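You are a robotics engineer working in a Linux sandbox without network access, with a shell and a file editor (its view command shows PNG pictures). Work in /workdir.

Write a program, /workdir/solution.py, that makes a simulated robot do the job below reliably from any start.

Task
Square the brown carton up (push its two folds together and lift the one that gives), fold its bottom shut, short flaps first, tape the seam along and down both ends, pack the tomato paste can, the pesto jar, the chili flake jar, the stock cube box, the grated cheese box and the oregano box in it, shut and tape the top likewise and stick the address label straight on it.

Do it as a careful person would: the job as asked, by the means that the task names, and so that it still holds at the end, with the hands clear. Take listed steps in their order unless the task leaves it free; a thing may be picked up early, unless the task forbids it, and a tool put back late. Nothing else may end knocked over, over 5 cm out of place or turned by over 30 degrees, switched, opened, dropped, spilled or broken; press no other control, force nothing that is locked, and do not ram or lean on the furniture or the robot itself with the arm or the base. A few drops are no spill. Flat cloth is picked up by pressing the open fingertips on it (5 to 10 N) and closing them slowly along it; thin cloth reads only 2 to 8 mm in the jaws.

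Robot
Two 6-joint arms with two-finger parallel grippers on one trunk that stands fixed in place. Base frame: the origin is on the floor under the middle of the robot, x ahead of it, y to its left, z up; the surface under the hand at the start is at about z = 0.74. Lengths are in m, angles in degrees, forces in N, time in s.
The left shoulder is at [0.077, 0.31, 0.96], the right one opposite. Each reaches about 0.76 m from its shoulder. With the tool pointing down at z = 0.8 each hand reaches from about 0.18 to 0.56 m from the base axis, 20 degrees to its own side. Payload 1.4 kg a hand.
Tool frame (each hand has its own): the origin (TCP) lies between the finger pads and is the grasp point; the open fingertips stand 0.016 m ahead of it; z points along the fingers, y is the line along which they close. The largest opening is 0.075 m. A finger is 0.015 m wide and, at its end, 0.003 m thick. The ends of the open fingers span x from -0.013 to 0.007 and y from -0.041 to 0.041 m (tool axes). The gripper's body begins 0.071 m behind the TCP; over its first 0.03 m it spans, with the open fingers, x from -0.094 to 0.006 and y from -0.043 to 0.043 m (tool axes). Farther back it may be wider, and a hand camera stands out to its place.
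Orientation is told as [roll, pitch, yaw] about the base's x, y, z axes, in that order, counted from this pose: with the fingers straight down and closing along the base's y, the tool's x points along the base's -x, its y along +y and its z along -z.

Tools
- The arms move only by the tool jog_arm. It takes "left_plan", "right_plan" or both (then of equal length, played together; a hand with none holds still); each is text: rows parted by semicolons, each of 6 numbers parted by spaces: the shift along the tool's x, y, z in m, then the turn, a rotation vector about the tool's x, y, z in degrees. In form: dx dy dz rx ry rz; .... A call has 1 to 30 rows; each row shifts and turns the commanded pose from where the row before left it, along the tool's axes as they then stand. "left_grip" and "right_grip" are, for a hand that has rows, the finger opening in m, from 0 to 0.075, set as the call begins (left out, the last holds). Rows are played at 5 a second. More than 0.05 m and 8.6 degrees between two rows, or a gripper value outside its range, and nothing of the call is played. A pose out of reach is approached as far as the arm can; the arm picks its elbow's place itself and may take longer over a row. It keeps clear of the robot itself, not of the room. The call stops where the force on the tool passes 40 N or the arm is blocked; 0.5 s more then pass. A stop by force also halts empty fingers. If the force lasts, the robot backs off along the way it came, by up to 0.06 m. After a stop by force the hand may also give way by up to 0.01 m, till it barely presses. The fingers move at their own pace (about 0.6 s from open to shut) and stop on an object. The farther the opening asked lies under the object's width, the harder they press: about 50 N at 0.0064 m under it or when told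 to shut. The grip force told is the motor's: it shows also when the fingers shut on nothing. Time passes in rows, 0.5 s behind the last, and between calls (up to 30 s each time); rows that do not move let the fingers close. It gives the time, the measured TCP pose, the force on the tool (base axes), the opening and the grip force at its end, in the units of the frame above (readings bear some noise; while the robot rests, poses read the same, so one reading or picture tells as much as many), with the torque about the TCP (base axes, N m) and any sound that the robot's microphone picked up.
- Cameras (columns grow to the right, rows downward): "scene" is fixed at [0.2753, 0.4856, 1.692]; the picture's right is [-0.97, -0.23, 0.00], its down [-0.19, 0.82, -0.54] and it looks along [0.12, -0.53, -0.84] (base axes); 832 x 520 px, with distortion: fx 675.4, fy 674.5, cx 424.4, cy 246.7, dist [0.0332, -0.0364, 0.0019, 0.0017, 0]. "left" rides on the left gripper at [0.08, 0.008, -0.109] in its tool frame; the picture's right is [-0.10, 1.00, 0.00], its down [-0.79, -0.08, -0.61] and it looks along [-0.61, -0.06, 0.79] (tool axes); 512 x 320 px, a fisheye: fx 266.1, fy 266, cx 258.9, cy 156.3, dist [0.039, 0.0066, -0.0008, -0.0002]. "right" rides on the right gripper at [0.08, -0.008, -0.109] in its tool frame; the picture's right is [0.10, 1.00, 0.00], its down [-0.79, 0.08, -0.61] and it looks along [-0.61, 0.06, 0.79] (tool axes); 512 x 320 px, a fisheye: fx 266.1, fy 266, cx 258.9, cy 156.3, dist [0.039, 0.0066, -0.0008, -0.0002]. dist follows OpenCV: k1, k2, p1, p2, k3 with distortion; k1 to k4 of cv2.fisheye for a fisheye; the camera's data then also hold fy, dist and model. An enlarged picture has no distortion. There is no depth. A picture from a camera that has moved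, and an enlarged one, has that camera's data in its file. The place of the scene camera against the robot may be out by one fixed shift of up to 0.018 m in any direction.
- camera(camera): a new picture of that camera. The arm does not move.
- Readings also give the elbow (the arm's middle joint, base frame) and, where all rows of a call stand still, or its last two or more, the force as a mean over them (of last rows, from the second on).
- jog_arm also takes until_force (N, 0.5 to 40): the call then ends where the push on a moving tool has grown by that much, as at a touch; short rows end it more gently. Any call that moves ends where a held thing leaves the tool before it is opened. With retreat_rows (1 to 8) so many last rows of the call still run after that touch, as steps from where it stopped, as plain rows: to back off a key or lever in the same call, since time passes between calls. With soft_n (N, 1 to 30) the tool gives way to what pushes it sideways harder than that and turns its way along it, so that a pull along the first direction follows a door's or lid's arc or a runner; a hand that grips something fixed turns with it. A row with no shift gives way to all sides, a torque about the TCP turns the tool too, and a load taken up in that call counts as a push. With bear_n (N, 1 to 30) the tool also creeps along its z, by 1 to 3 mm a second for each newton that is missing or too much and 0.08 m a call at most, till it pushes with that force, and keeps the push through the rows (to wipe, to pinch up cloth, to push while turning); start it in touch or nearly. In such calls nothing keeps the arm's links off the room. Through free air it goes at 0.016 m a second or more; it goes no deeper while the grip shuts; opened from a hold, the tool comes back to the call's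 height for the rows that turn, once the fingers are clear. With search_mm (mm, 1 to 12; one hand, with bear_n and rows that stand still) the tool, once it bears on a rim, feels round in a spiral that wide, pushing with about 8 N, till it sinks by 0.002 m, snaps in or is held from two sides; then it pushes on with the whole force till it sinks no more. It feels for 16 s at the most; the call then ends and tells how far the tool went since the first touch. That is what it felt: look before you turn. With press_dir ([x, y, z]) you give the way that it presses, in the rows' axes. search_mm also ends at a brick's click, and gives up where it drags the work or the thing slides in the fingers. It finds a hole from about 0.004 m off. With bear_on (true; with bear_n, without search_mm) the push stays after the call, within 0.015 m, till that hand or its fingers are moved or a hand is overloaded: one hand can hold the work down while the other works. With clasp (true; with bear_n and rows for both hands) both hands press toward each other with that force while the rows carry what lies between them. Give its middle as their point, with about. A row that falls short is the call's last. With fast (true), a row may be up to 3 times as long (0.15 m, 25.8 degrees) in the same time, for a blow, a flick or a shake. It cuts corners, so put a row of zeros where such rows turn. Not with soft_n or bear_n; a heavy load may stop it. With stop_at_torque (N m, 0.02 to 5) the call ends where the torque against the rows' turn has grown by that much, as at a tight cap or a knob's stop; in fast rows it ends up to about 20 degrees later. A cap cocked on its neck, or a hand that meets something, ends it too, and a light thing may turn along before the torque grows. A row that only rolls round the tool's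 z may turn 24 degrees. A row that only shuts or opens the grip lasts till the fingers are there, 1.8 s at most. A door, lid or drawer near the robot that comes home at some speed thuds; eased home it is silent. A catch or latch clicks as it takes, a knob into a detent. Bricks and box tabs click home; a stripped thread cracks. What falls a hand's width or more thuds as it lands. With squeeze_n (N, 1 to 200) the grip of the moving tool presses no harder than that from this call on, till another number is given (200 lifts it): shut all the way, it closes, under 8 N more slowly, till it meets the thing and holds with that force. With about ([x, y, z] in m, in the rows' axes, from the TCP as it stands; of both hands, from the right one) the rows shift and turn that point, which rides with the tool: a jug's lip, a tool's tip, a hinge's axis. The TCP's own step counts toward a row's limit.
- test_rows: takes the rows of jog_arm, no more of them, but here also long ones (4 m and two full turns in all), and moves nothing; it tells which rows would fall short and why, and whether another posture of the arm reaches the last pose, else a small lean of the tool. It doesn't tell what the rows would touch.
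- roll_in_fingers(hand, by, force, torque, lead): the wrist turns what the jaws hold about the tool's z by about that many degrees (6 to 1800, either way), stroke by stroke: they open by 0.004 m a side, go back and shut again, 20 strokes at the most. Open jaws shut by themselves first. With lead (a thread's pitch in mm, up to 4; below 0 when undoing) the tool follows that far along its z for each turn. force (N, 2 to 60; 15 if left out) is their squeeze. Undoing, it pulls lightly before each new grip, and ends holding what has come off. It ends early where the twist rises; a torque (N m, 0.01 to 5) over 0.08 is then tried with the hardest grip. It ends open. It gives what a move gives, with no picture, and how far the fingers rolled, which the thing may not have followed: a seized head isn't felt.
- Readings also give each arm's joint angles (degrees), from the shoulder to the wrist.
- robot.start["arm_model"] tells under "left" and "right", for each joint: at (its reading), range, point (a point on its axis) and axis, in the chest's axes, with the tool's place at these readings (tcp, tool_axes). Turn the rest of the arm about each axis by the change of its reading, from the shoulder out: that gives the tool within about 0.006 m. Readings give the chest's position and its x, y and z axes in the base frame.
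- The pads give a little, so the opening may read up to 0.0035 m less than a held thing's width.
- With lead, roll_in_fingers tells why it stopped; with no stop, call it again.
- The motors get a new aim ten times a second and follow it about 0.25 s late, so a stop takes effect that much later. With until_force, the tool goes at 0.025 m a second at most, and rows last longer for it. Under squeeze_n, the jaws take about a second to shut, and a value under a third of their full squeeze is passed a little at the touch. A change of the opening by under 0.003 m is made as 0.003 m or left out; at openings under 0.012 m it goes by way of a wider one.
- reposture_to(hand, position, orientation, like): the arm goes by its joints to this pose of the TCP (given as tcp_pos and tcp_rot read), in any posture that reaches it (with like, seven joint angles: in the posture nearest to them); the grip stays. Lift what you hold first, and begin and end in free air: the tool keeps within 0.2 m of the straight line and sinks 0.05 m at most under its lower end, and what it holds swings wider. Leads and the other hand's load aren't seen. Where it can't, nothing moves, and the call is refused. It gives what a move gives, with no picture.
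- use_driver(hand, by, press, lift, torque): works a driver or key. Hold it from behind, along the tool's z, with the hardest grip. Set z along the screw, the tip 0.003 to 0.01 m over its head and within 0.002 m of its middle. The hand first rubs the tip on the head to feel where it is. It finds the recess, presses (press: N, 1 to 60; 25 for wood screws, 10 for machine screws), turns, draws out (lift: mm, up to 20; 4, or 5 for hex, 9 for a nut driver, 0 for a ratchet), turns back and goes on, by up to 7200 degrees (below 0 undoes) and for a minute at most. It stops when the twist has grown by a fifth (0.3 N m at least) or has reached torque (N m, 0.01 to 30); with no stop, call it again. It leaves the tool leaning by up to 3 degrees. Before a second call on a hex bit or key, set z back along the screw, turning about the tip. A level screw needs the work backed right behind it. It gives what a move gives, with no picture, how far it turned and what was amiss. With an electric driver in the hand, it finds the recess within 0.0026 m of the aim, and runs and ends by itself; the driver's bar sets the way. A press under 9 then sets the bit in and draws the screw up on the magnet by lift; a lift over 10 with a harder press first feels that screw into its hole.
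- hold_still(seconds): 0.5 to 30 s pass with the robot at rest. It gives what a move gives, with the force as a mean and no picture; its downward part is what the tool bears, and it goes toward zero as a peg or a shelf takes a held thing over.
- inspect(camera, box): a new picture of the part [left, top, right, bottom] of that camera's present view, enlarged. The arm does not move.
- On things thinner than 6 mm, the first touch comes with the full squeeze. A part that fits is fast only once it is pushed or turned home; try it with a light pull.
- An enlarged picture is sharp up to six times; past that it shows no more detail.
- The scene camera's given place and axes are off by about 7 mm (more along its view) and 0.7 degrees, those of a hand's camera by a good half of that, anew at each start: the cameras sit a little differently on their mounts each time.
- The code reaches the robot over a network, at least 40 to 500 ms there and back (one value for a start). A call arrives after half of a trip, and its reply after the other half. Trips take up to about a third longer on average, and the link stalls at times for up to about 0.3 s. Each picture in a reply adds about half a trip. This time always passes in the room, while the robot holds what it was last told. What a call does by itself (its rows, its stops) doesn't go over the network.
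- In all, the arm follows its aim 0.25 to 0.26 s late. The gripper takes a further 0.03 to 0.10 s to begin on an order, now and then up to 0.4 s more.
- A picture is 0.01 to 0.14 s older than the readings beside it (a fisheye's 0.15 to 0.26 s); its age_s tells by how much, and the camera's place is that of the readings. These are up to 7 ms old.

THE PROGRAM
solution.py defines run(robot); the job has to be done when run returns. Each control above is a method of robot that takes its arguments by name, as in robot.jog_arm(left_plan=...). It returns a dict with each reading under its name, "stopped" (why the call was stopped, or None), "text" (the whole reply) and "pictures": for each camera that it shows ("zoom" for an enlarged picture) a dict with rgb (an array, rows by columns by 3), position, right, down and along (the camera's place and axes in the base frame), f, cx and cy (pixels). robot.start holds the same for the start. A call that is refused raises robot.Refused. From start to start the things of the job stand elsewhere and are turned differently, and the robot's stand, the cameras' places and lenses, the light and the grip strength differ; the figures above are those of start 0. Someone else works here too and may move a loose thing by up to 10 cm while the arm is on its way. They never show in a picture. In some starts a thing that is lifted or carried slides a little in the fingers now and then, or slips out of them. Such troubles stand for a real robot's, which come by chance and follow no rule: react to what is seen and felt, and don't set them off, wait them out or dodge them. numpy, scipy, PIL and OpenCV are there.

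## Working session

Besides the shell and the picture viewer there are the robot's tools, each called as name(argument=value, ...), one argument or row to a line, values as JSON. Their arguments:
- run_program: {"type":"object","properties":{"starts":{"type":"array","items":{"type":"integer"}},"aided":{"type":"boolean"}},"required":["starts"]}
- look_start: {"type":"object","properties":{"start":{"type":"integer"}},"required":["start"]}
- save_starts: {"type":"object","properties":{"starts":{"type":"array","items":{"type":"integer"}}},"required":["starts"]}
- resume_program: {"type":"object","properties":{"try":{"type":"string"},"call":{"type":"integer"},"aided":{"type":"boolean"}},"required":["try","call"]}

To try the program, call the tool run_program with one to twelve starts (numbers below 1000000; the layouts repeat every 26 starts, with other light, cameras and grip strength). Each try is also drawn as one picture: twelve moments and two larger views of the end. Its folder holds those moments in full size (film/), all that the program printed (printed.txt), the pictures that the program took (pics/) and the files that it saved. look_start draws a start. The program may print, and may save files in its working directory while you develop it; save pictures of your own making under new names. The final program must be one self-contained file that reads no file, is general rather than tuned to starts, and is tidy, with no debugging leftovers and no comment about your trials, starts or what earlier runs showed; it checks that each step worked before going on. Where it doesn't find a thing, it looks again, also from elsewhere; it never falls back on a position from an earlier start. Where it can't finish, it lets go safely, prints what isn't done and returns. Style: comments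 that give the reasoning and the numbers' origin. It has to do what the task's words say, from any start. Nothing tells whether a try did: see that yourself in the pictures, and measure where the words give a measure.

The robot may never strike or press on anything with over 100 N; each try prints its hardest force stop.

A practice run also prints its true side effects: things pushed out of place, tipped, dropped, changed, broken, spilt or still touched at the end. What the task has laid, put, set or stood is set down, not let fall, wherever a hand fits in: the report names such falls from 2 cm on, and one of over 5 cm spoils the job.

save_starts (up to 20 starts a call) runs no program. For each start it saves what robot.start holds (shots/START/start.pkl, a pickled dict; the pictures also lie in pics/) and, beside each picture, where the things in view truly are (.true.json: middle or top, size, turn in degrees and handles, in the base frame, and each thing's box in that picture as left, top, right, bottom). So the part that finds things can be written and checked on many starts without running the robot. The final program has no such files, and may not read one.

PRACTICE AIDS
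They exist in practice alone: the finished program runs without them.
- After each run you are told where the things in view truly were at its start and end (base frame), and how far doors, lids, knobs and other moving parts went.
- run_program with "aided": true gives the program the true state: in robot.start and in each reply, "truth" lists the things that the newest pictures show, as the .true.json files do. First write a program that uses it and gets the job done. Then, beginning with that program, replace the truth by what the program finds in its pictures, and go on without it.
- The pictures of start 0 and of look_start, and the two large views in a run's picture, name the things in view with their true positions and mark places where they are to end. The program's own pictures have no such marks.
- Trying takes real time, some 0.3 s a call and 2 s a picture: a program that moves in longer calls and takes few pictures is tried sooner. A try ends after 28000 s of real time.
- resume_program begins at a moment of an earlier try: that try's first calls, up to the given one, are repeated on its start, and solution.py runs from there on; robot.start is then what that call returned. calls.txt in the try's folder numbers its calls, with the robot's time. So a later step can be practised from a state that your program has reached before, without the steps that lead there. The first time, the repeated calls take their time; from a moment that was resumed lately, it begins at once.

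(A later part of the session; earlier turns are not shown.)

View /workdir/tmp/m.png

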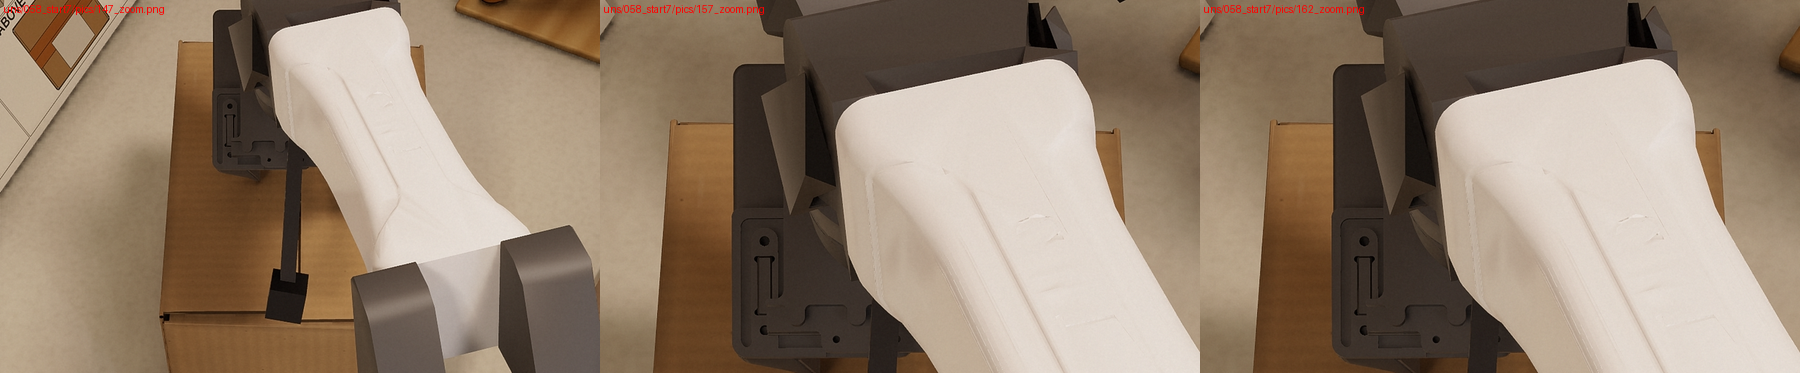

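```bash
cd /workdir && ls && wc -l src/*.py exp/*.py | tail -40
```

```text
dev.py
dry.py
exp
last.sh
mk.sh
mk0.sh
pics
runs
shots
show.sh
solution.py
src
start0
tmp
tools_montage.py
   260 src/bot.py
    81 src/cam.py
    82 src/fit.py
   268 src/job.py
   171 src/kin.py
   104 src/plan.py
   147 src/see.py
    85 src/shape.py
   161 exp/base0.py
    84 exp/dev1.py
    13 exp/e1.py
    13 exp/e10.py
    20 exp/e11.py
    25 exp/e12.py
    19 exp/e13.py
    17 exp/e14.py
    15 exp/e15.py
     5 exp/e16.py
    28 exp/e17.py
    18 exp/e2.py
    19 exp/e3.py
    12 exp/e4.py
    22 exp/e5.py
    26 exp/e6.py
    39 exp/e7.py
    11 exp/e8.py
    13 exp/e9.py
    10 exp/f1.py
    20 exp/f2.py
    12 exp/f3.py
    18 exp/f4.py
    11 exp/f5.py
    10 exp/f6.py
     4 exp/f7.py
    11 exp/f8.py
     4 exp/f9.py
    95 exp/g0.py
   166 exp/g1.py
    79 exp/steps0.py
  2284 total
```

```bash
cd /workdir && cat exp/g1.py && cat exp/f8.py
```

```text
GOODS = {
    'stock cube box': ((66, 42, 30), (-70, -32, 13, 35, 18)),
    'grated cheese box': ((60, 45, 58), (-73, 30, -4, 35, 15)),
    'tomato paste can': ((53, 0, 62), (69, -42, -33, -20, 0)),
    'pesto jar': ((54, 0, 66), (46, 30, 18, -12, 0)),
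    'oregano box': ((56, 36, 50), (4, -28, 3, 7, -4)),
    'chili flake jar': ((42, 0, 70), (-12, 27, -3, 6, 0))}
FLOOR = TABLE + 2 * BOARD

def half_of(name):
    return np.array(GOODS[name][0]) / 2000

def grip_on(solid, azimuth, lean, offset=0.0):
    T, half = solid
    R = rot(Z, azimuth)
    return pose(T[:3, 3] + (half[2] - 0.005) * Z + offset * R[:, 0], R @ rot(Y, lean) @ np.diag([1.0, -1.0, -1.0]))

def yaw_of(T):
    return math.degrees(math.atan2(T[1, 0], T[0, 0]))

def slot(job, name, change=(0, 0, 0, 0)):
    carton = job.carton @ pose([-WIDTH / 2 * math.cos(math.radians(job.shear)), 0, 0])
    s, w, yaw, lean, offset = GOODS[name][1]
    Q, half = rot(Z, heading(carton) + 90), half_of(name)
    yaw = heading(carton) + 90 + yaw + change[2]
    solid = pose(vec(*carton[:2, 3], FLOOR + half[2]) + Q @ vec(s / 1000 + change[0], w / 1000 + change[1], 0), rot(Z, yaw)), half
    return solid, grip_on(solid, yaw, lean + change[3], offset / 1000)

def sides(job):
    return [p for i, p in enumerate(job.panels()) if i % 3 != 1]

def true_goods(job):
    job.bot.call('camera',camera='left'); now=job.bot.now; job.bot.call('camera',camera='scene'); job.bot.now={**now,**job.bot.now}
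    for n in GOODS:
        if n not in job.bot.now or 'g' in job.bot.robot.__dict__ and n in job.things: continue
        t=job.bot.truth[n]; job.things[n]=(pose(t['centre'],rot(Z,t['yaw'])),half_of(n))
def goodsrep(job,n):
    t=job.bot.truth[n]; Q=rot(Z,heading(job.carton)+90)
    print('   ',n,'in carton',mm((vec(*t['centre'])-job.carton[:3,3])@Q),'foot',t['foot_top_z'][0],'yaw %.0f'%wrap(t['yaw']-heading(job.carton)-90,180),'tilt',t['tilt'],'fresh',n in job.bot.now)

def width_in(solid, T):
    F, half = solid
    return 2 * half[0] if half[1] == 0 else 2 * np.abs(T[:3, 1] @ F[:3, :3]) @ half

def best_grip(job, name, grips):
    arm, solid = job.arms[LEFT], job.things[name]
    solids = job.around(name, 'goods board') + job.panels()
    def cost(T):
        return strain(arm, T) + strain(arm, shifted(T, 0.02 * Z)) + crowding(arm_balls(LEFT, T, min(OPEN, width_in(solid, T) + 0.022)), solids[:2] + solids[3:])
    T = min(grips, key=cost)
    return T, cost(T)

def pick(job, name, choose):
    bot, arm = job.bot, job.arms[LEFT]
    for attempt in range(6):
        solid = job.things[name]
        T, c = best_grip(job, name, choose(solid))
        print('pick cost %.2f az %.0f margin %.0f' % (c, yaw_of(T), arm.margin(T)))
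        if c > 1.0:
            return None
        width = width_in(solid, T)
        gap = min(OPEN, width + 0.022)
        down = way_up(arm, T, gap, None, job.around() + job.panels(), 0.866 - T[2, 3])[::-1]
        job.travel({LEFT: down[0]}, {LEFT: gap})
        before = dict(job.things); true_goods(job)
        if max(np.linalg.norm(before[n][0][:3, 3] - job.things[n][0][:3, 3]) for n in GOODS) > 0.004:
            print('moved'); continue
        bot.move({LEFT: down[1:-2]})
        bot.steer({LEFT: [Key(k) for k in down[-2:]]}, report=lambda m: print(m, end=''))
        bot.move({LEFT: [arm.goal]}, {LEFT: 0.0}, rest=5, squeeze_n=20)
        print('gap %.4f of %.4f' % (arm.gap, width), bot.reply['left_finger_force'])
        if abs(arm.gap - width) < 0.004:
            break
        bot.move({LEFT: [arm.goal]}, {LEFT: gap}, rest=4); bot.move({LEFT: down[::-1]}); true_goods(job)
    del job.things[name]
    arm.load = carried(skin(solid), inv(T))
    arm.weight = (1.0, apply(inv(T), solid[0][:3, 3]))
    bot.move({LEFT: way_up(arm, T, width, arm.load, job.around('goods board') + job.panels(), 0.09)[1:]})
    return solid, T

def put(job, name, solid, T, solids, rise):
    bot, arm = job.bot, job.arms[LEFT]
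    width = width_in(solid, T)
    down = way_up(arm, T, width, arm.load, solids, rise)[::-1]
    up = way_up(arm, T, width + 0.007, None, solids + [solid], rise)
    print('down', [(round(arm.margin(k)), round(1000*clearance(arm.balls(k,width), solids))) for k in down])
    print('up', [(round(arm.margin(k)), round(1000*clearance(arm_balls(LEFT,k,width+0.007), solids))) for k in up])
    job.travel({LEFT: down[0]})
    bot.move({LEFT: down[1:-5]})
    bot.steer({LEFT: [Key(k) for k in down[-5:]]}, report=lambda m: print(m, end=''))
    print('gap %.4f' % arm.gap)
    arm.load = arm.weight = None
    bot.move({LEFT: [arm.goal]}, {LEFT: width + 0.007}, rest=3)
    bot.move({LEFT: up[1:]})
    job.things[name] = solid

def pack(job,first=0):
    for n in list(GOODS)[first:]: t=job.bot.truth[n]; job.things[n]=(pose(t['centre'],rot(Z,t['yaw'])),half_of(n))
    arm = job.arms[LEFT]; vacated = []
    for n, name in list(enumerate(GOODS))[first:]:
        true_goods(job); true_carton(job)
        solid = job.things[name]
        later = [slot(job, other)[0] for other in list(GOODS)[n + 1:]]
        solids = TRUNK + [job.things[other] for other in list(GOODS)[:n]] + sides(job)
        def cost(x):
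            there, T = slot(job, name, x)
            return (crowding(arm_balls(LEFT, T, width_in(there, T) + 0.006, carried(skin(there), inv(T))), solids)
                    + (crowding(skin(there), later) if later else 0) + strain(arm, T))
        change = least(cost, (0.004, 0.004, 5, 4))
        there, T = slot(job, name, change)
        lean, offset = GOODS[name][1][3] + change[3], GOODS[name][1][4] / 1000
        def direct(solid): return [grip_on(solid, yaw_of(solid[0]) + a, lean, offset) for a in range(0, 360, 10 if solid[1][1] == 0 else 180)]
        def any_grip(solid): return [grip_on(solid, yaw_of(solid[0]) + a, l) for a in range(0, 360, 10 if solid[1][1] == 0 else 90) for l in range(0, 46, 5)]
        print(name, 'cost %.2f' % cost(change))
        got = pick(job, name, direct)
        if got is None:
            spot = min(vacated, key=lambda p: math.hypot(p[0] - 0.06, p[1] - 0.3))
            solid, G = pick(job, name, any_grip)
            d = (spot - solid[0][:3, 3]) * [1, 1, 0]
            put(job, name, (shifted(solid[0], d), solid[1]), shifted(G, d), job.around('goods board') + job.panels(), 0.07)
            got = pick(job, name, direct)
        vacated.append(got[0][0][:3, 3])
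        put(job, name, there, T, solids, 0.2)
        true_goods(job); true_carton(job); goodsrep(job, name); print('    wanted', mm((there[0][:3,3]-job.carton[:3,3])@rot(Z,heading(job.carton)+90)))


HEEL = vec(-0.095, 0, -0.042)
def close_top(job):
    bot = job.bot; u = job.carton[:3, 0] * np.sign(job.carton[1, 0]); ahead = np.cross(u, Z)
    far = 'back' if job.carton[:3, 1] @ ahead > 0 else 'front'; near = 'front' if far == 'back' else 'back'
    top = job.carton[:3, 3] + (HEIGHT / 2 - BOARD / 2) * Z
    at = (vec(-0.005, 0, 0.016) + HEEL) / 2
    R = rot(Z, heading(job.carton) + 90) @ rot(Y, -38) @ np.diag([1.0, -1.0, -1.0])
    def holder(h, f=0.0): return key_at(top - 0.034 * ahead + 0.003 * u + h * Z, R, at, -f * Z)
    def pinch(angle, pitch, flip, back=0.0):
        t = job.flap_touch(far, TOP, angle, 0.05); out = np.cross(t.push, u) * np.sign(np.cross(t.push, u) @ (Z - ahead))
        R = axes(-u * math.cos(math.radians(pitch)) - out * math.sin(math.radians(pitch)), y=flip * t.push)
        return pose(t.point + BOARD / 2 * t.push + 0.109 * u - back * R[:, 2], R)
    angles = vec(0, 10, 22, 35, 48, 60, 72); L = job.arms[LEFT]; Rb = job.arms[RIGHT].balls(holder(0).T, 0)
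    def merit(v):
        ks = [pinch(a, *v) for a in angles]
        return min([L.margin(k) / 12 for k in ks + [pinch(0, *v, 0.04)]] + [clearance(L.balls(k, 0.004), job.around()) / 0.025 for k in ks]
                   + [apart(L.balls(k, 0.004), Rb) / 0.025 for k in ks[:5]]) - v[0] / 200
    best = max(itertools.product(range(0, 50, 5), (1, -1)), key=merit); print('pinch', best, merit(best), pinch(0, *best)[:3, 0])
    job.travel({RIGHT: holder(0.11).T, LEFT: pinch(0, *best, 0.045)}, {RIGHT: 0.0, LEFT: 0.025})
    bot.move({RIGHT: [holder(0.05)], LEFT: [pinch(0, *best)]})
    bot.steer({RIGHT: [holder(0.045), holder(0.03, 3), holder(0.015, 5.5), holder(0, 7), holder(-0.005, 7.5)]})
    bot.move({LEFT: [L.goal]}, {LEFT: 0.0}, rest=4, squeeze_n=200); print('gap', L.gap); spy(job, True)
    job.flaps['left', TOP] = job.flaps['right', TOP] = 92
    bot.move({LEFT: [pinch(a, *best) for a in angles[:5]]}); spy(job, True)
    job.flaps[far, TOP] = 48
    bot.move({RIGHT: [holder(0.01), holder(0.11)]}); spy(job, True)
    bot.move({LEFT: [pinch(a, *best) for a in angles[5:]]}); spy(job, True)
    job.flaps[far, TOP] = 72
    touches = job.flap_pushes(near, TOP, 90 * np.linspace(0, 1, 10) ** 1.25, 0.02 * u)
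    for t in touches: t.avoid = L.balls()
    keys, m = fingertip_keys(job.arms[RIGHT], touches, job.around(), (0, 0.3, 0.6), slant=(-20, 90), near=0.025)
    print('merit', m, keys[0].T[:3, 2], keys[-1].T[:3, 2])
    job.travel({RIGHT: eased(keys[0], -0.016 * touches[0].push).T})
    k = L.goal
    bot.steer({RIGHT: keys, LEFT: [Key(k.T, -0.6 * t.force * [1, 1, 0], k.at) for t in touches]}, report=lambda m: print(m, end=''))
    spy(job, True); bot.wait(8)
    bot.move({LEFT: [k, pinch(45, *best)], RIGHT: keys[-1:]}); bot.move({LEFT: [L.goal]}, {LEFT: 0.02}, rest=3)
    bot.move({LEFT: [pinch(45, *best, 0.045)], RIGHT: [eased(k) for k in keys[:4:-1]] + [eased(keys[5], -0.016 * touches[5].push)]})
    job.flaps[far, TOP], job.flaps[near, TOP] = 43, 54
def run(robot):
    job=load(robot,'067_start7','prepack'); bot=job.bot; job.chunk=4
    pack(job); job.park(LEFT)
    for n in GOODS: job.things.pop(n)
    T=job.carton
    job.clasp([blend(T,standing(0.42,-0.11,27,TOP),s) for s in np.linspace(0,1,6)],(0,0.0),12)
    job.park(LEFT,RIGHT); true_carton(job); save(job,'full')
    job.fold(('left','right'),TOP,107)
    job.park(LEFT,RIGHT); true_carton(job); save(job,'short')
    close_top(job)
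    job.park(LEFT,RIGHT); true_carton(job); save(job,'long')
```

```bash
cd /workdir && cat src/job.py src/plan.py
```

```text
HALF = vec(LENGTH / 2 + BOARD, WIDTH / 2 + BOARD, HEIGHT / 2 + BOARD / 2)     # of the shut carton, outside
REACH_OUT = HEIGHT / 2 + FLAP                                                 # middle to an open long flap's edge
BOTTOM, TOP = -1, 1
SET = 0.6                           # share of a fold that a crease keeps
CREASE = 1.6                        # N m that a metre of crease takes to fold
# The robot's own shelf and mast.
TRUNK = [box((0.02, 0, 0.86), (0.25, 0.76, 0.07)), box((0.0, 0, 1.3), (0.09, 0.09, 0.9))]
TABLE_TOP = box((0.6, 0, TABLE - 0.02), (0.9, 2.0, 0.04))


def standing(x, y, phi, end_up):
    """Pose of the carton with that end up: on its open top flaps, or on its taped bottom."""
    height = REACH_OUT if end_up == BOTTOM else HALF[2]
    return pose([x, y, TABLE + height], rot(Z, phi) @ np.column_stack([Y, -end_up * X, end_up * Z]))


def heading(T):
    """Angle of the carton's length against the base's y."""
    return math.degrees(math.atan2(-T[0, 0], T[1, 0]))


class Job:
    def __init__(self, robot):
        self.bot = Bot(robot)
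        self.arms = self.bot.arms
        self.carton, self.shear, self.flaps = None, FLAT, {}
        self.things = {}            # name: box of everything else that stands on the table
        self.table_edge = None

    def panels(self):
        return carton_panels(self.carton, self.shear, self.flaps)

    def around(self, *but):
        """All that the arms must keep clear of, except the carton and the things named."""
        return TRUNK + [TABLE_TOP] + [b for name, b in self.things.items() if name not in but]

    def travel(self, goals, grips=None, rest=0):
        self.bot.travel(goals, self.around() + self.panels(), grips, rest=rest)

    def park(self, *hands):
        self.travel({h: pose([0.3, 0.4 * SIDE[h], 1.06], rot(Z, 10 * SIDE[h]) @ rot(Y, -30) @ DOWN) for h in hands})

    # ---- looking round ----

    def survey(self):
        """Calibrate the arms on the flat carton."""
        bot = self.bot
        # Till things are found, keep over all that may stand on the table and short of the instruction card.
        unknown = TRUNK + [box((0.6, 0, 0.79), (0.9, 2.0, 0.1)), box((0.82, 0, 0.95), (0.4, 1.2, 0.4))]
        place = find_flat_carton([bot.picture(camera, bot.reply) for camera in ('scene', LEFT, RIGHT)])
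        middle = apply(lying(*place), (-WIDTH / 2, -WIDTH / 2, 0))
        rest = {h: pose([0.3, 0.42 * SIDE[h], 1.06], rot(Z, 10 * SIDE[h]) @ rot(Y, -30) @ DOWN) for h in HANDS}
        views = []
        bot.travel(rest, unknown, {h: OPEN for h in HANDS})
        for hand, arm in self.arms.items():
            poses = [T for T in looks_at(arm, middle, unknown, (0.27, 0.4))
                     if apart(arm.balls(T), self.arms[OTHER[hand]].balls()) > 0.05]
            for T in spread_out(hand, poses, 6):
                bot.travel({hand: T}, unknown, rest=2)
                views.append(bot.picture(hand))
            bot.travel({hand: rest[hand]}, unknown)
        self.carton = lying(*calibrate(bot, views, find_flat_carton(views)))
        return views

    # ---- squaring up ----

    def square_up(self, x, y):
        """Push the folds together, lift the right one, and crease the walls beyond square so that they stay."""
        bot = self.bot
        start = vec(*self.carton[:2, 3], heading(self.carton))
        # The left hand pushes with the back of its shut fingers; the right one, open, takes its fold
        # between the fingers, to push with the outer one and later to press on top with the inner one.
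        at = {LEFT: vec(0.001, -0.003, 0.016), RIGHT: vec(0.001, -OPEN / 2, 0.016)}
        floor, felt = {h: TABLE for h in HANDS}, {h: 0.0 for h in HANDS}

        def keys(place, angle, heights, out=0.0, force=0.0):
            Q, a = rot(Z, place[2]), math.radians(angle)
            u, middle = Q @ Y, vec(place[0], place[1], 0)
            lean = WIDTH * (Z * math.sin(a) - u * math.cos(a))
            points = {LEFT: middle + LENGTH / 2 * u, RIGHT: middle - LENGTH / 2 * u + lean - WIDTH * math.sin(math.radians(FLAT)) * Z}
            tilt = {LEFT: -20 - 0.5 * max(angle - 50, 0), RIGHT: 10}
            push = {LEFT: -u, RIGHT: unit(LENGTH * u - lean) if angle > 10 else u}
            return {h: key_at(points[h] + (SIDE[h] * out + felt[h]) * u + (floor[h] + heights[h]) * Z,
                              Q @ rot(X, tilt[h]) @ DOWN, at[h], force * push[h]) for h in HANDS}

        def go(*moments, **options):
            bot.move({h: [m[h] for m in moments] for h in HANDS}, **options)

        def level(height):
            return {h: height for h in HANDS}

        def tip(hand):
            return apply(self.arms[hand].tool(), at[hand])

        self.travel({h: k.T for h, k in keys(start, FLAT, level(0.05), 0.009).items()}, {LEFT: 0.0, RIGHT: OPEN})
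        go(keys(start, FLAT, level(0.008), 0.009))
        go(keys(start, FLAT, level(-0.005), 0.009), step=0.004)
        floor.update({h: tip(h)[2] for h in HANDS})
        print('floor', floor)
        # The right fold stands 7 to 14 mm over the table; a fingertip higher than 9 mm slips over it.
        for right, most in ((5.5, 15), (4, 19), (7, 22)):
            heights = {LEFT: 0.0005, RIGHT: right / 1000}
            # Force without contact would swing the soft wrists up and over the folds, so touch them first.
            go(keys(start, FLAT, heights, 0.009), keys(start, FLAT, heights, -0.01), step=0.004)
            for hand, key in keys(start, FLAT, heights).items():
                felt[hand] += (tip(hand) - apply(key.T, key.at)) @ key.T[:3, 1]
            go(*[keys(start, FLAT, heights, -0.008 * (1 - force / 8), force) for force in (2, 4, 6, 8)])
            span = np.linalg.norm(tip(LEFT) - tip(RIGHT))
            print(felt, span, self.told())
            rise = [keys(start, angle, heights, 0, force) for angle, force in
                    ((7.4, 8), (7.4, most), (10, most), (14, most - 3), (19, 10), (25, 8), (30, 7))]
            for k in rise:
                go(k, step=0.005)
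                print(span - np.linalg.norm(tip(LEFT) - tip(RIGHT)), self.told())
            # At 30 degrees the folds are 13.5 mm nearer each other.
            if span - np.linalg.norm(tip(LEFT) - tip(RIGHT)) > 0.007:
                break
            go(keys(start, FLAT, heights, 0, 7), keys(start, FLAT, heights), keys(start, FLAT, heights, 0.009), step=0.01)
        else:
            raise Trouble('neither fold gives')
        goal = vec(x, y, 0)
        go(*[keys(start + (goal - start) * np.clip((angle - 30) / 55, 0, 1), angle, heights, 0, 5)
             for angle in (40, 50, 60, 70, 80, 88)], step=0.015)
        print(self.told())
        self.carton, self.shear = lying(*goal), 90.0
        self.crease(9)

    def crease(self, seconds):
        """Shear the lying carton on to its creases' stop at 135 degrees and hold it there.

        Friction under the right hand's inner fingertip draws the upper wall along, so nothing has to
        hold the carton back.  The creases take a set with time: after nine seconds they spring back to square.
        """
        bot, arm = self.bot, self.arms[RIGHT]
        Q = rot(Z, heading(self.carton))
        u, at = Q @ Y, vec(0.001, OPEN / 2 + 0.0015, 0.016)
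        top = apply(arm.tool(), at) * [1, 1, 0] + (TABLE + WIDTH + 2 * BOARD) * Z

        def key(angle, force, lift=0.0):
            a = math.radians(angle)
            return key_at(top + WIDTH * ((math.sin(a) - 1) * Z - math.cos(a) * u) + lift * Z,
                          Q @ rot(X, max(0, 10 - 0.4 * (angle - 90))) @ DOWN, at, force)

        bot.move({RIGHT: [key(90, 3 * u, 0.006), key(90, 3 * u - 8 * Z)]}, step=0.005)
        left = self.arms[LEFT].goal
        bot.move({LEFT: [eased(left), eased(left, 0.012 * u + 0.02 * Z), eased(left, 0.02 * u + 0.09 * Z)]})
        self.park(LEFT)
        bot.move({RIGHT: [key(a, (3 * u - 8 * Z) * max(0, (130 - a) / 40) - 4 * Z * min(1, (a - 90) / 40))
                          for a in range(95, 141, 5)]})
        print(self.told())
        bot.wait(seconds)
        bot.move({RIGHT: [key(a, NO_FORCE, 0.004) for a in range(135, 89, -5)]})
        bot.move({RIGHT: [pose(arm.goal.T[:3, 3] + 0.03 * Z - 0.02 * u, Q @ rot(Y, -15) @ DOWN)]})
        print(self.told())

    # ---- turning and shifting the carton between the fingertips ----

    def clasp(self, poses, spot, squeeze=5.5, follow=(0.0, 0.3, 0.6)):
        """Take the end walls at `spot` (the carton's y, z) between the fingertips and lead it through the poses."""
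        keys = {}
        for hand, arm in self.arms.items():
            touches = [Touch(apply(T, (SIDE[hand] * HALF[0], *spot)), -SIDE[hand] * T[:3, 0],
                             -SIDE[hand] * squeeze * T[:3, 0], carton_panels(T, 90.0, self.flaps),
                             T[:3, :3] @ poses[0][:3, :3].T) for T in poses]
            keys[hand], merit = fingertip_keys(arm, touches, self.around(), follow, slant=(42, 90))
            print(hand, 'merit', merit, keys[hand][0].T[:3, 2], keys[hand][-1].T[:3, 2], keys[hand][0].at)
            if merit < 0:
                raise Trouble('the %s hand cannot follow the carton' % hand)
        out = {h: SIDE[h] * poses[0][:3, 0] for h in HANDS}
        self.travel({h: eased(keys[h][0], 0.016 * out[h]).T for h in HANDS}, {h: 0.0 for h in HANDS})
        # The walls lean by some millimetres, so close in till the two tips together lag behind their aims.
        for depth in np.arange(0.0, 0.035, 0.005):
            self.bot.move({h: [eased(keys[h][0], -depth * out[h])] for h in HANDS}, step=0.005)
            felt = {h: self.arms[h].miss(keys[h][0]) @ out[h] for h in HANDS}
            if sum(felt.values()) + 2 * depth > 0.007:
                break
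        else:
            raise Trouble('the fingertips met no carton')
        print('felt', felt)
        keys = {h: [Key(shifted(k.T, felt[h] * SIDE[h] * T[:3, 0]), k.force, k.at) for k, T in zip(keys[h], poses)] for h in HANDS}
        self.bot.move({h: keys[h][:1] for h in HANDS})
        for i in range(1, len(poses), self.chunk):
            self.bot.move({h: keys[h][i:i + self.chunk] for h in HANDS}, step=0.012, turn=4)
            print(self.told())
        self.carton = poses[-1]
        self.bot.move({h: [eased(keys[h][-1]), eased(keys[h][-1], 0.016 * SIDE[h] * poses[-1][:3, 0])] for h in HANDS}, step=0.008)

    def tumble(self, x, y, phi, back, up, squeeze=5.5):
        """Tip the carton a quarter turn away from the robot, so that it ends at x, y, turned to phi.

        The tips take it `back` and `up` from its middle.  As they rise, its weight turns it between
        them with its far lower edge trailing on the table; that edge swings through under the tips,
        and as they sink again it takes the carton the rest of the way.
        """
        T = self.carton
        u = T[:3, 0]
        ahead = np.cross(u, Z)
        corners = np.array([apply(F, half * s) for F, half in self.panels() for s in itertools.product((-1, 1), repeat=3)])
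        edge = T[:3, 3] * [1, 1, 0] + TABLE * Z + ahead * ((corners - T[:3, 3]) @ ahead).max()
        spot = T[:3, 3] + up * Z - back * ahead
        over = math.degrees(math.atan2((edge - spot) @ ahead, spot[2] - TABLE))
        held = apply(inv(T), spot)

        def landing(tilt):
            swung = turned(turned(T, u, 90, edge), Z, phi - heading(T), edge)
            return shifted(turned(turned(T, u, tilt, edge), Z, phi - heading(T), edge), vec(x, y, swung[2, 3]) - swung[:3, 3])

        swung = min(90.0, over + 27)
        goal = apply(landing(swung), held)
        poses = []
        for tilt in np.linspace(0, over, 9):
            share = np.clip((tilt - 5) / (over - 5), 0, 1)
            P = turned(turned(T, u, tilt, edge), Z, share * (phi - heading(T)), edge)
            poses.append(shifted(P, (spot + share * (goal - spot) - apply(P, held)) * [1, 1, 0] + 0.007 * share * Z))
        top = apply(poses[-1], held)
        poses += [shifted(landing(swung), top - goal)] + [landing(tilt) for tilt in np.linspace(swung, 90, 1 + int((95 - swung) / 6))]
        self.clasp(poses + [shifted(poses[-1], -0.002 * Z)], held[1:], squeeze)
        self.carton = poses[-1]

    # ---- folding ----

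    def flap_touch(self, wall, end, angle, reach, force=0.0, along=0.0):
        """A push on the outside of a flap folded to that angle, `reach` from its crease."""
        boxes = carton_panels(self.carton, self.shear, {**self.flaps, (wall, end): angle})
        F = boxes[3 * WALLS.index(wall) + (3 + end) // 2][0]
        push = end * F[:3, 1]
        return Touch(apply(F, (along, -end * BOARD / 2, reach - FLAP / 2)), push, force * push, boxes,
                     rot(F[:3, 0], -angle * end))

    def flap_pushes(self, wall, end, angles, aside=NO_FORCE, reach=0.066):
        """The touches that fold a flap through these angles, `aside` from its middle."""
        moments = CREASE * (LENGTH if wall in WALLS[::2] else WIDTH) * np.interp(angles - angles[0], (0, 10, 50), (0, 0.65, 1))
        touches = [self.flap_touch(wall, end, a, reach, m / reach) for a, m in zip(angles, moments)]
        for touch in touches:
            touch.point = touch.point + aside
        return touches

    def fold(self, walls, end, angle):
        """Fold two opposite flaps in to that angle and let them take a set.

        The carton slides, tips and shears at a fraction of the force that a flap needs, so both hands
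        push at once, each on the middle of its flap.
        """
        bot = self.bot
        if self.flap_touch(walls[0], end, 0, 0).push[1] > 0:
            walls = walls[::-1]
        starts = [self.flaps.get((w, end), 0.0) for w in walls]
        advance = (angle - min(starts)) * np.linspace(0, 1, 14) ** 1.25
        creases = [self.flap_touch(w, end, 0, 0).point for w in walls]
        fence = pose(np.mean(creases, 0) + 0.17 * Z, axes(Z, x=creases[1] - creases[0])), vec(0.001, 0.1, 0.15)
        keys, touches, back = {}, {}, {}
        for hand, wall, start in zip(HANDS, walls, starts):
            angles = np.minimum(start + advance, angle)
            touches[hand] = self.flap_pushes(wall, end, angles)
            keys[hand], merit = fingertip_keys(self.arms[hand], touches[hand], self.around() + [fence], (0, 0.3, 0.6), slant=(-20, 90), near=0.025)
            print(hand, 'merit', merit, keys[hand][0].T[:3, 2], keys[hand][-1].T[:3, 2])
            if merit < 0:
                raise Trouble('the %s hand cannot follow the %s flap' % (hand, wall))
            clear = np.argmax(angles > SET * angle - 12)
            back[hand] = [eased(k) for k in keys[hand][clear:][::-1]] + [eased(keys[hand][clear], -0.016 * touches[hand][clear].push)]
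        self.travel({h: eased(keys[h][0], -0.016 * touches[h][0].push).T for h in HANDS}, {h: 0.0 for h in HANDS})
        bot.steer(keys, report=lambda m: print(m, end=''))
        print(self.told())
        bot.wait(9)
        self.flaps.update({(w, end): SET * angle for w in walls})
        bot.move(back)


class Touch:
    """One moment of a fingertip's push: where, which way, the force, and how the things stand then."""

    def __init__(self, point, push, force, boxes, turn=np.eye(3)):
        self.point, self.push, self.force = np.asarray(point, float), unit(push), np.asarray(force, float)
        self.boxes, self.turn, self.avoid = boxes, turn, None


TIP_CORNERS = vec([0.007, 0.003, 0.016], [0.007, -0.003, 0.016], [-0.005, 0.003, 0.016], [-0.005, -0.003, 0.016])
ORIENTATIONS = Rotation.random(12000, random_state=0).as_matrix()


def key_at(point, R, at, force=NO_FORCE):
    return Key(pose(point - R @ at, R), force, at)


def fingertip_keys(arm, touches, obstacles, follow=(0.0,), slant=(0, 90), near=0.012):
    """Keys for the shut fingertips along the touches, and how good they are (1 is ample, under 0 fails).

    The hand may turn by a share (one of `follow`) of what the touched thing turns.  Of all orientations
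    the one is taken that keeps farthest from joint limits, obstacles and the rest of the touched thing.
    """
    probes = [touches[i] for i in sorted(set(np.rint(np.linspace(0, len(touches) - 1, 6)).astype(int)))]
    hand = hand_balls(0.0)
    away = np.linalg.norm(hand[:, :3] - TIP, axis=1)

    def keys(R, share, some):
        frames = [from_rotvec(share * rotvec(t.turn)) @ R for t in some]
        at = TIP_CORNERS[np.argmax(TIP_CORNERS @ sum(F.T @ t.push for F, t in zip(frames, some)))]
        return [key_at(t.point, F, at, t.force) for F, t in zip(frames, some)]

    def merit(R, share, floor):
        way, worst = keys(R, share, probes), 2.0
        for key, touch in zip(way, probes):
            angle = math.degrees(math.acos(min(1.0, key.T[:3, 2] @ touch.push)))
            worst = min(worst, joint_margin(inverse(arm.hand, key.T)) / 14, 1 + (angle - slant[0]) / 10, 1 + (slant[1] - angle) / 20)
            if worst <= floor:
                return worst
        for key, touch in zip(way, probes):
            balls = arm.balls(key.T, 0.0)
            # The hand has to fit in a cone that stands on the contact, with a fifth of the distance to spare.
            spare = distances(balls[len(LINKS):][:len(hand)], touch.boxes)[away > near] / np.minimum(away[away > near], 0.1)
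            worst = min(worst, spare.min() / 0.2, (clearance(balls, obstacles) - 0.004) / 0.02, arm.margin(key) / 10,
                        clearance(balls[:len(LINKS)], touch.boxes) / 0.03,
                        2.0 if touch.avoid is None else (apart(balls, touch.avoid) - 0.012) / 0.02)
            if worst <= floor:
                return worst
        return worst

    return search_orientation(merit, follow, lambda R, share: keys(R, share, touches),
                              ORIENTATIONS[ORIENTATIONS[:, :, 2] @ probes[len(probes) // 2].push > 0.1])


def search_orientation(merit, variants, result, candidates):
    """The best of the candidates and variants by merit(R, variant, floor), then bettered by small steps."""
    best = (-1.0, candidates[0], variants[0])
    for i, R in enumerate(candidates):
        variant = variants[i % len(variants)]
        value = merit(R, variant, best[0])
        if value > best[0]:
            best = (value, R, variant)
    rng = np.random.default_rng(0)
    for spread in np.linspace(10, 1.5, 120):
        R, variant = from_rotvec(rng.normal(size=3) * spread) @ best[1], best[2]
        value = merit(R, variant, best[0])
        if value > best[0]:
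            best = (value, R, variant)
    return result(*best[1:]), best[0]


def eased(key, shift=NO_FORCE):
    """The key without its force, and shifted."""
    return Key(shifted(key.T, shift), NO_FORCE, key.at)


def crowding(balls, solids):
    """Grows steeply as the balls near any of the solids: by 1 for each that they touch."""
    return np.exp(-np.maximum(gaps(balls, solids).min(1), -0.03) / 0.006).sum()


def strain(arm, T):
    """Likewise for the joint limits."""
    return 2 * math.exp(-max(arm.margin(T), -30) / 4)


def least(cost, limits):
    """The step within the limits (either way) that costs least."""
    limits = np.asarray(limits, float)
    return limits * minimize(lambda u: math.log(cost(u * limits) + 0.01 * (1 + u @ u)), np.zeros(len(limits)), method='L-BFGS-B',
                             bounds=[(-1, 1)] * len(limits), options={'maxiter': 8, 'eps': 0.02}).x


def way_up(arm, T, gap, load, solids, rise):
    """Poses from T upward, 0.02 m apart, each swerving and turning a little to where there is most room."""
    way = [T]
    while way[-1][2, 3] < T[2, 3] + rise:
        def step(x):
            return pose(way[-1][:3, 3] + (x[0], x[1], 0.02), from_rotvec(x[2:]) @ way[-1][:3, :3])

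        way.append(step(least(lambda x: crowding(arm_balls(arm.hand, step(x), gap, load), solids) + strain(arm, step(x)),
                              (0.01, 0.01, 6, 6, 6))))
    return way
```

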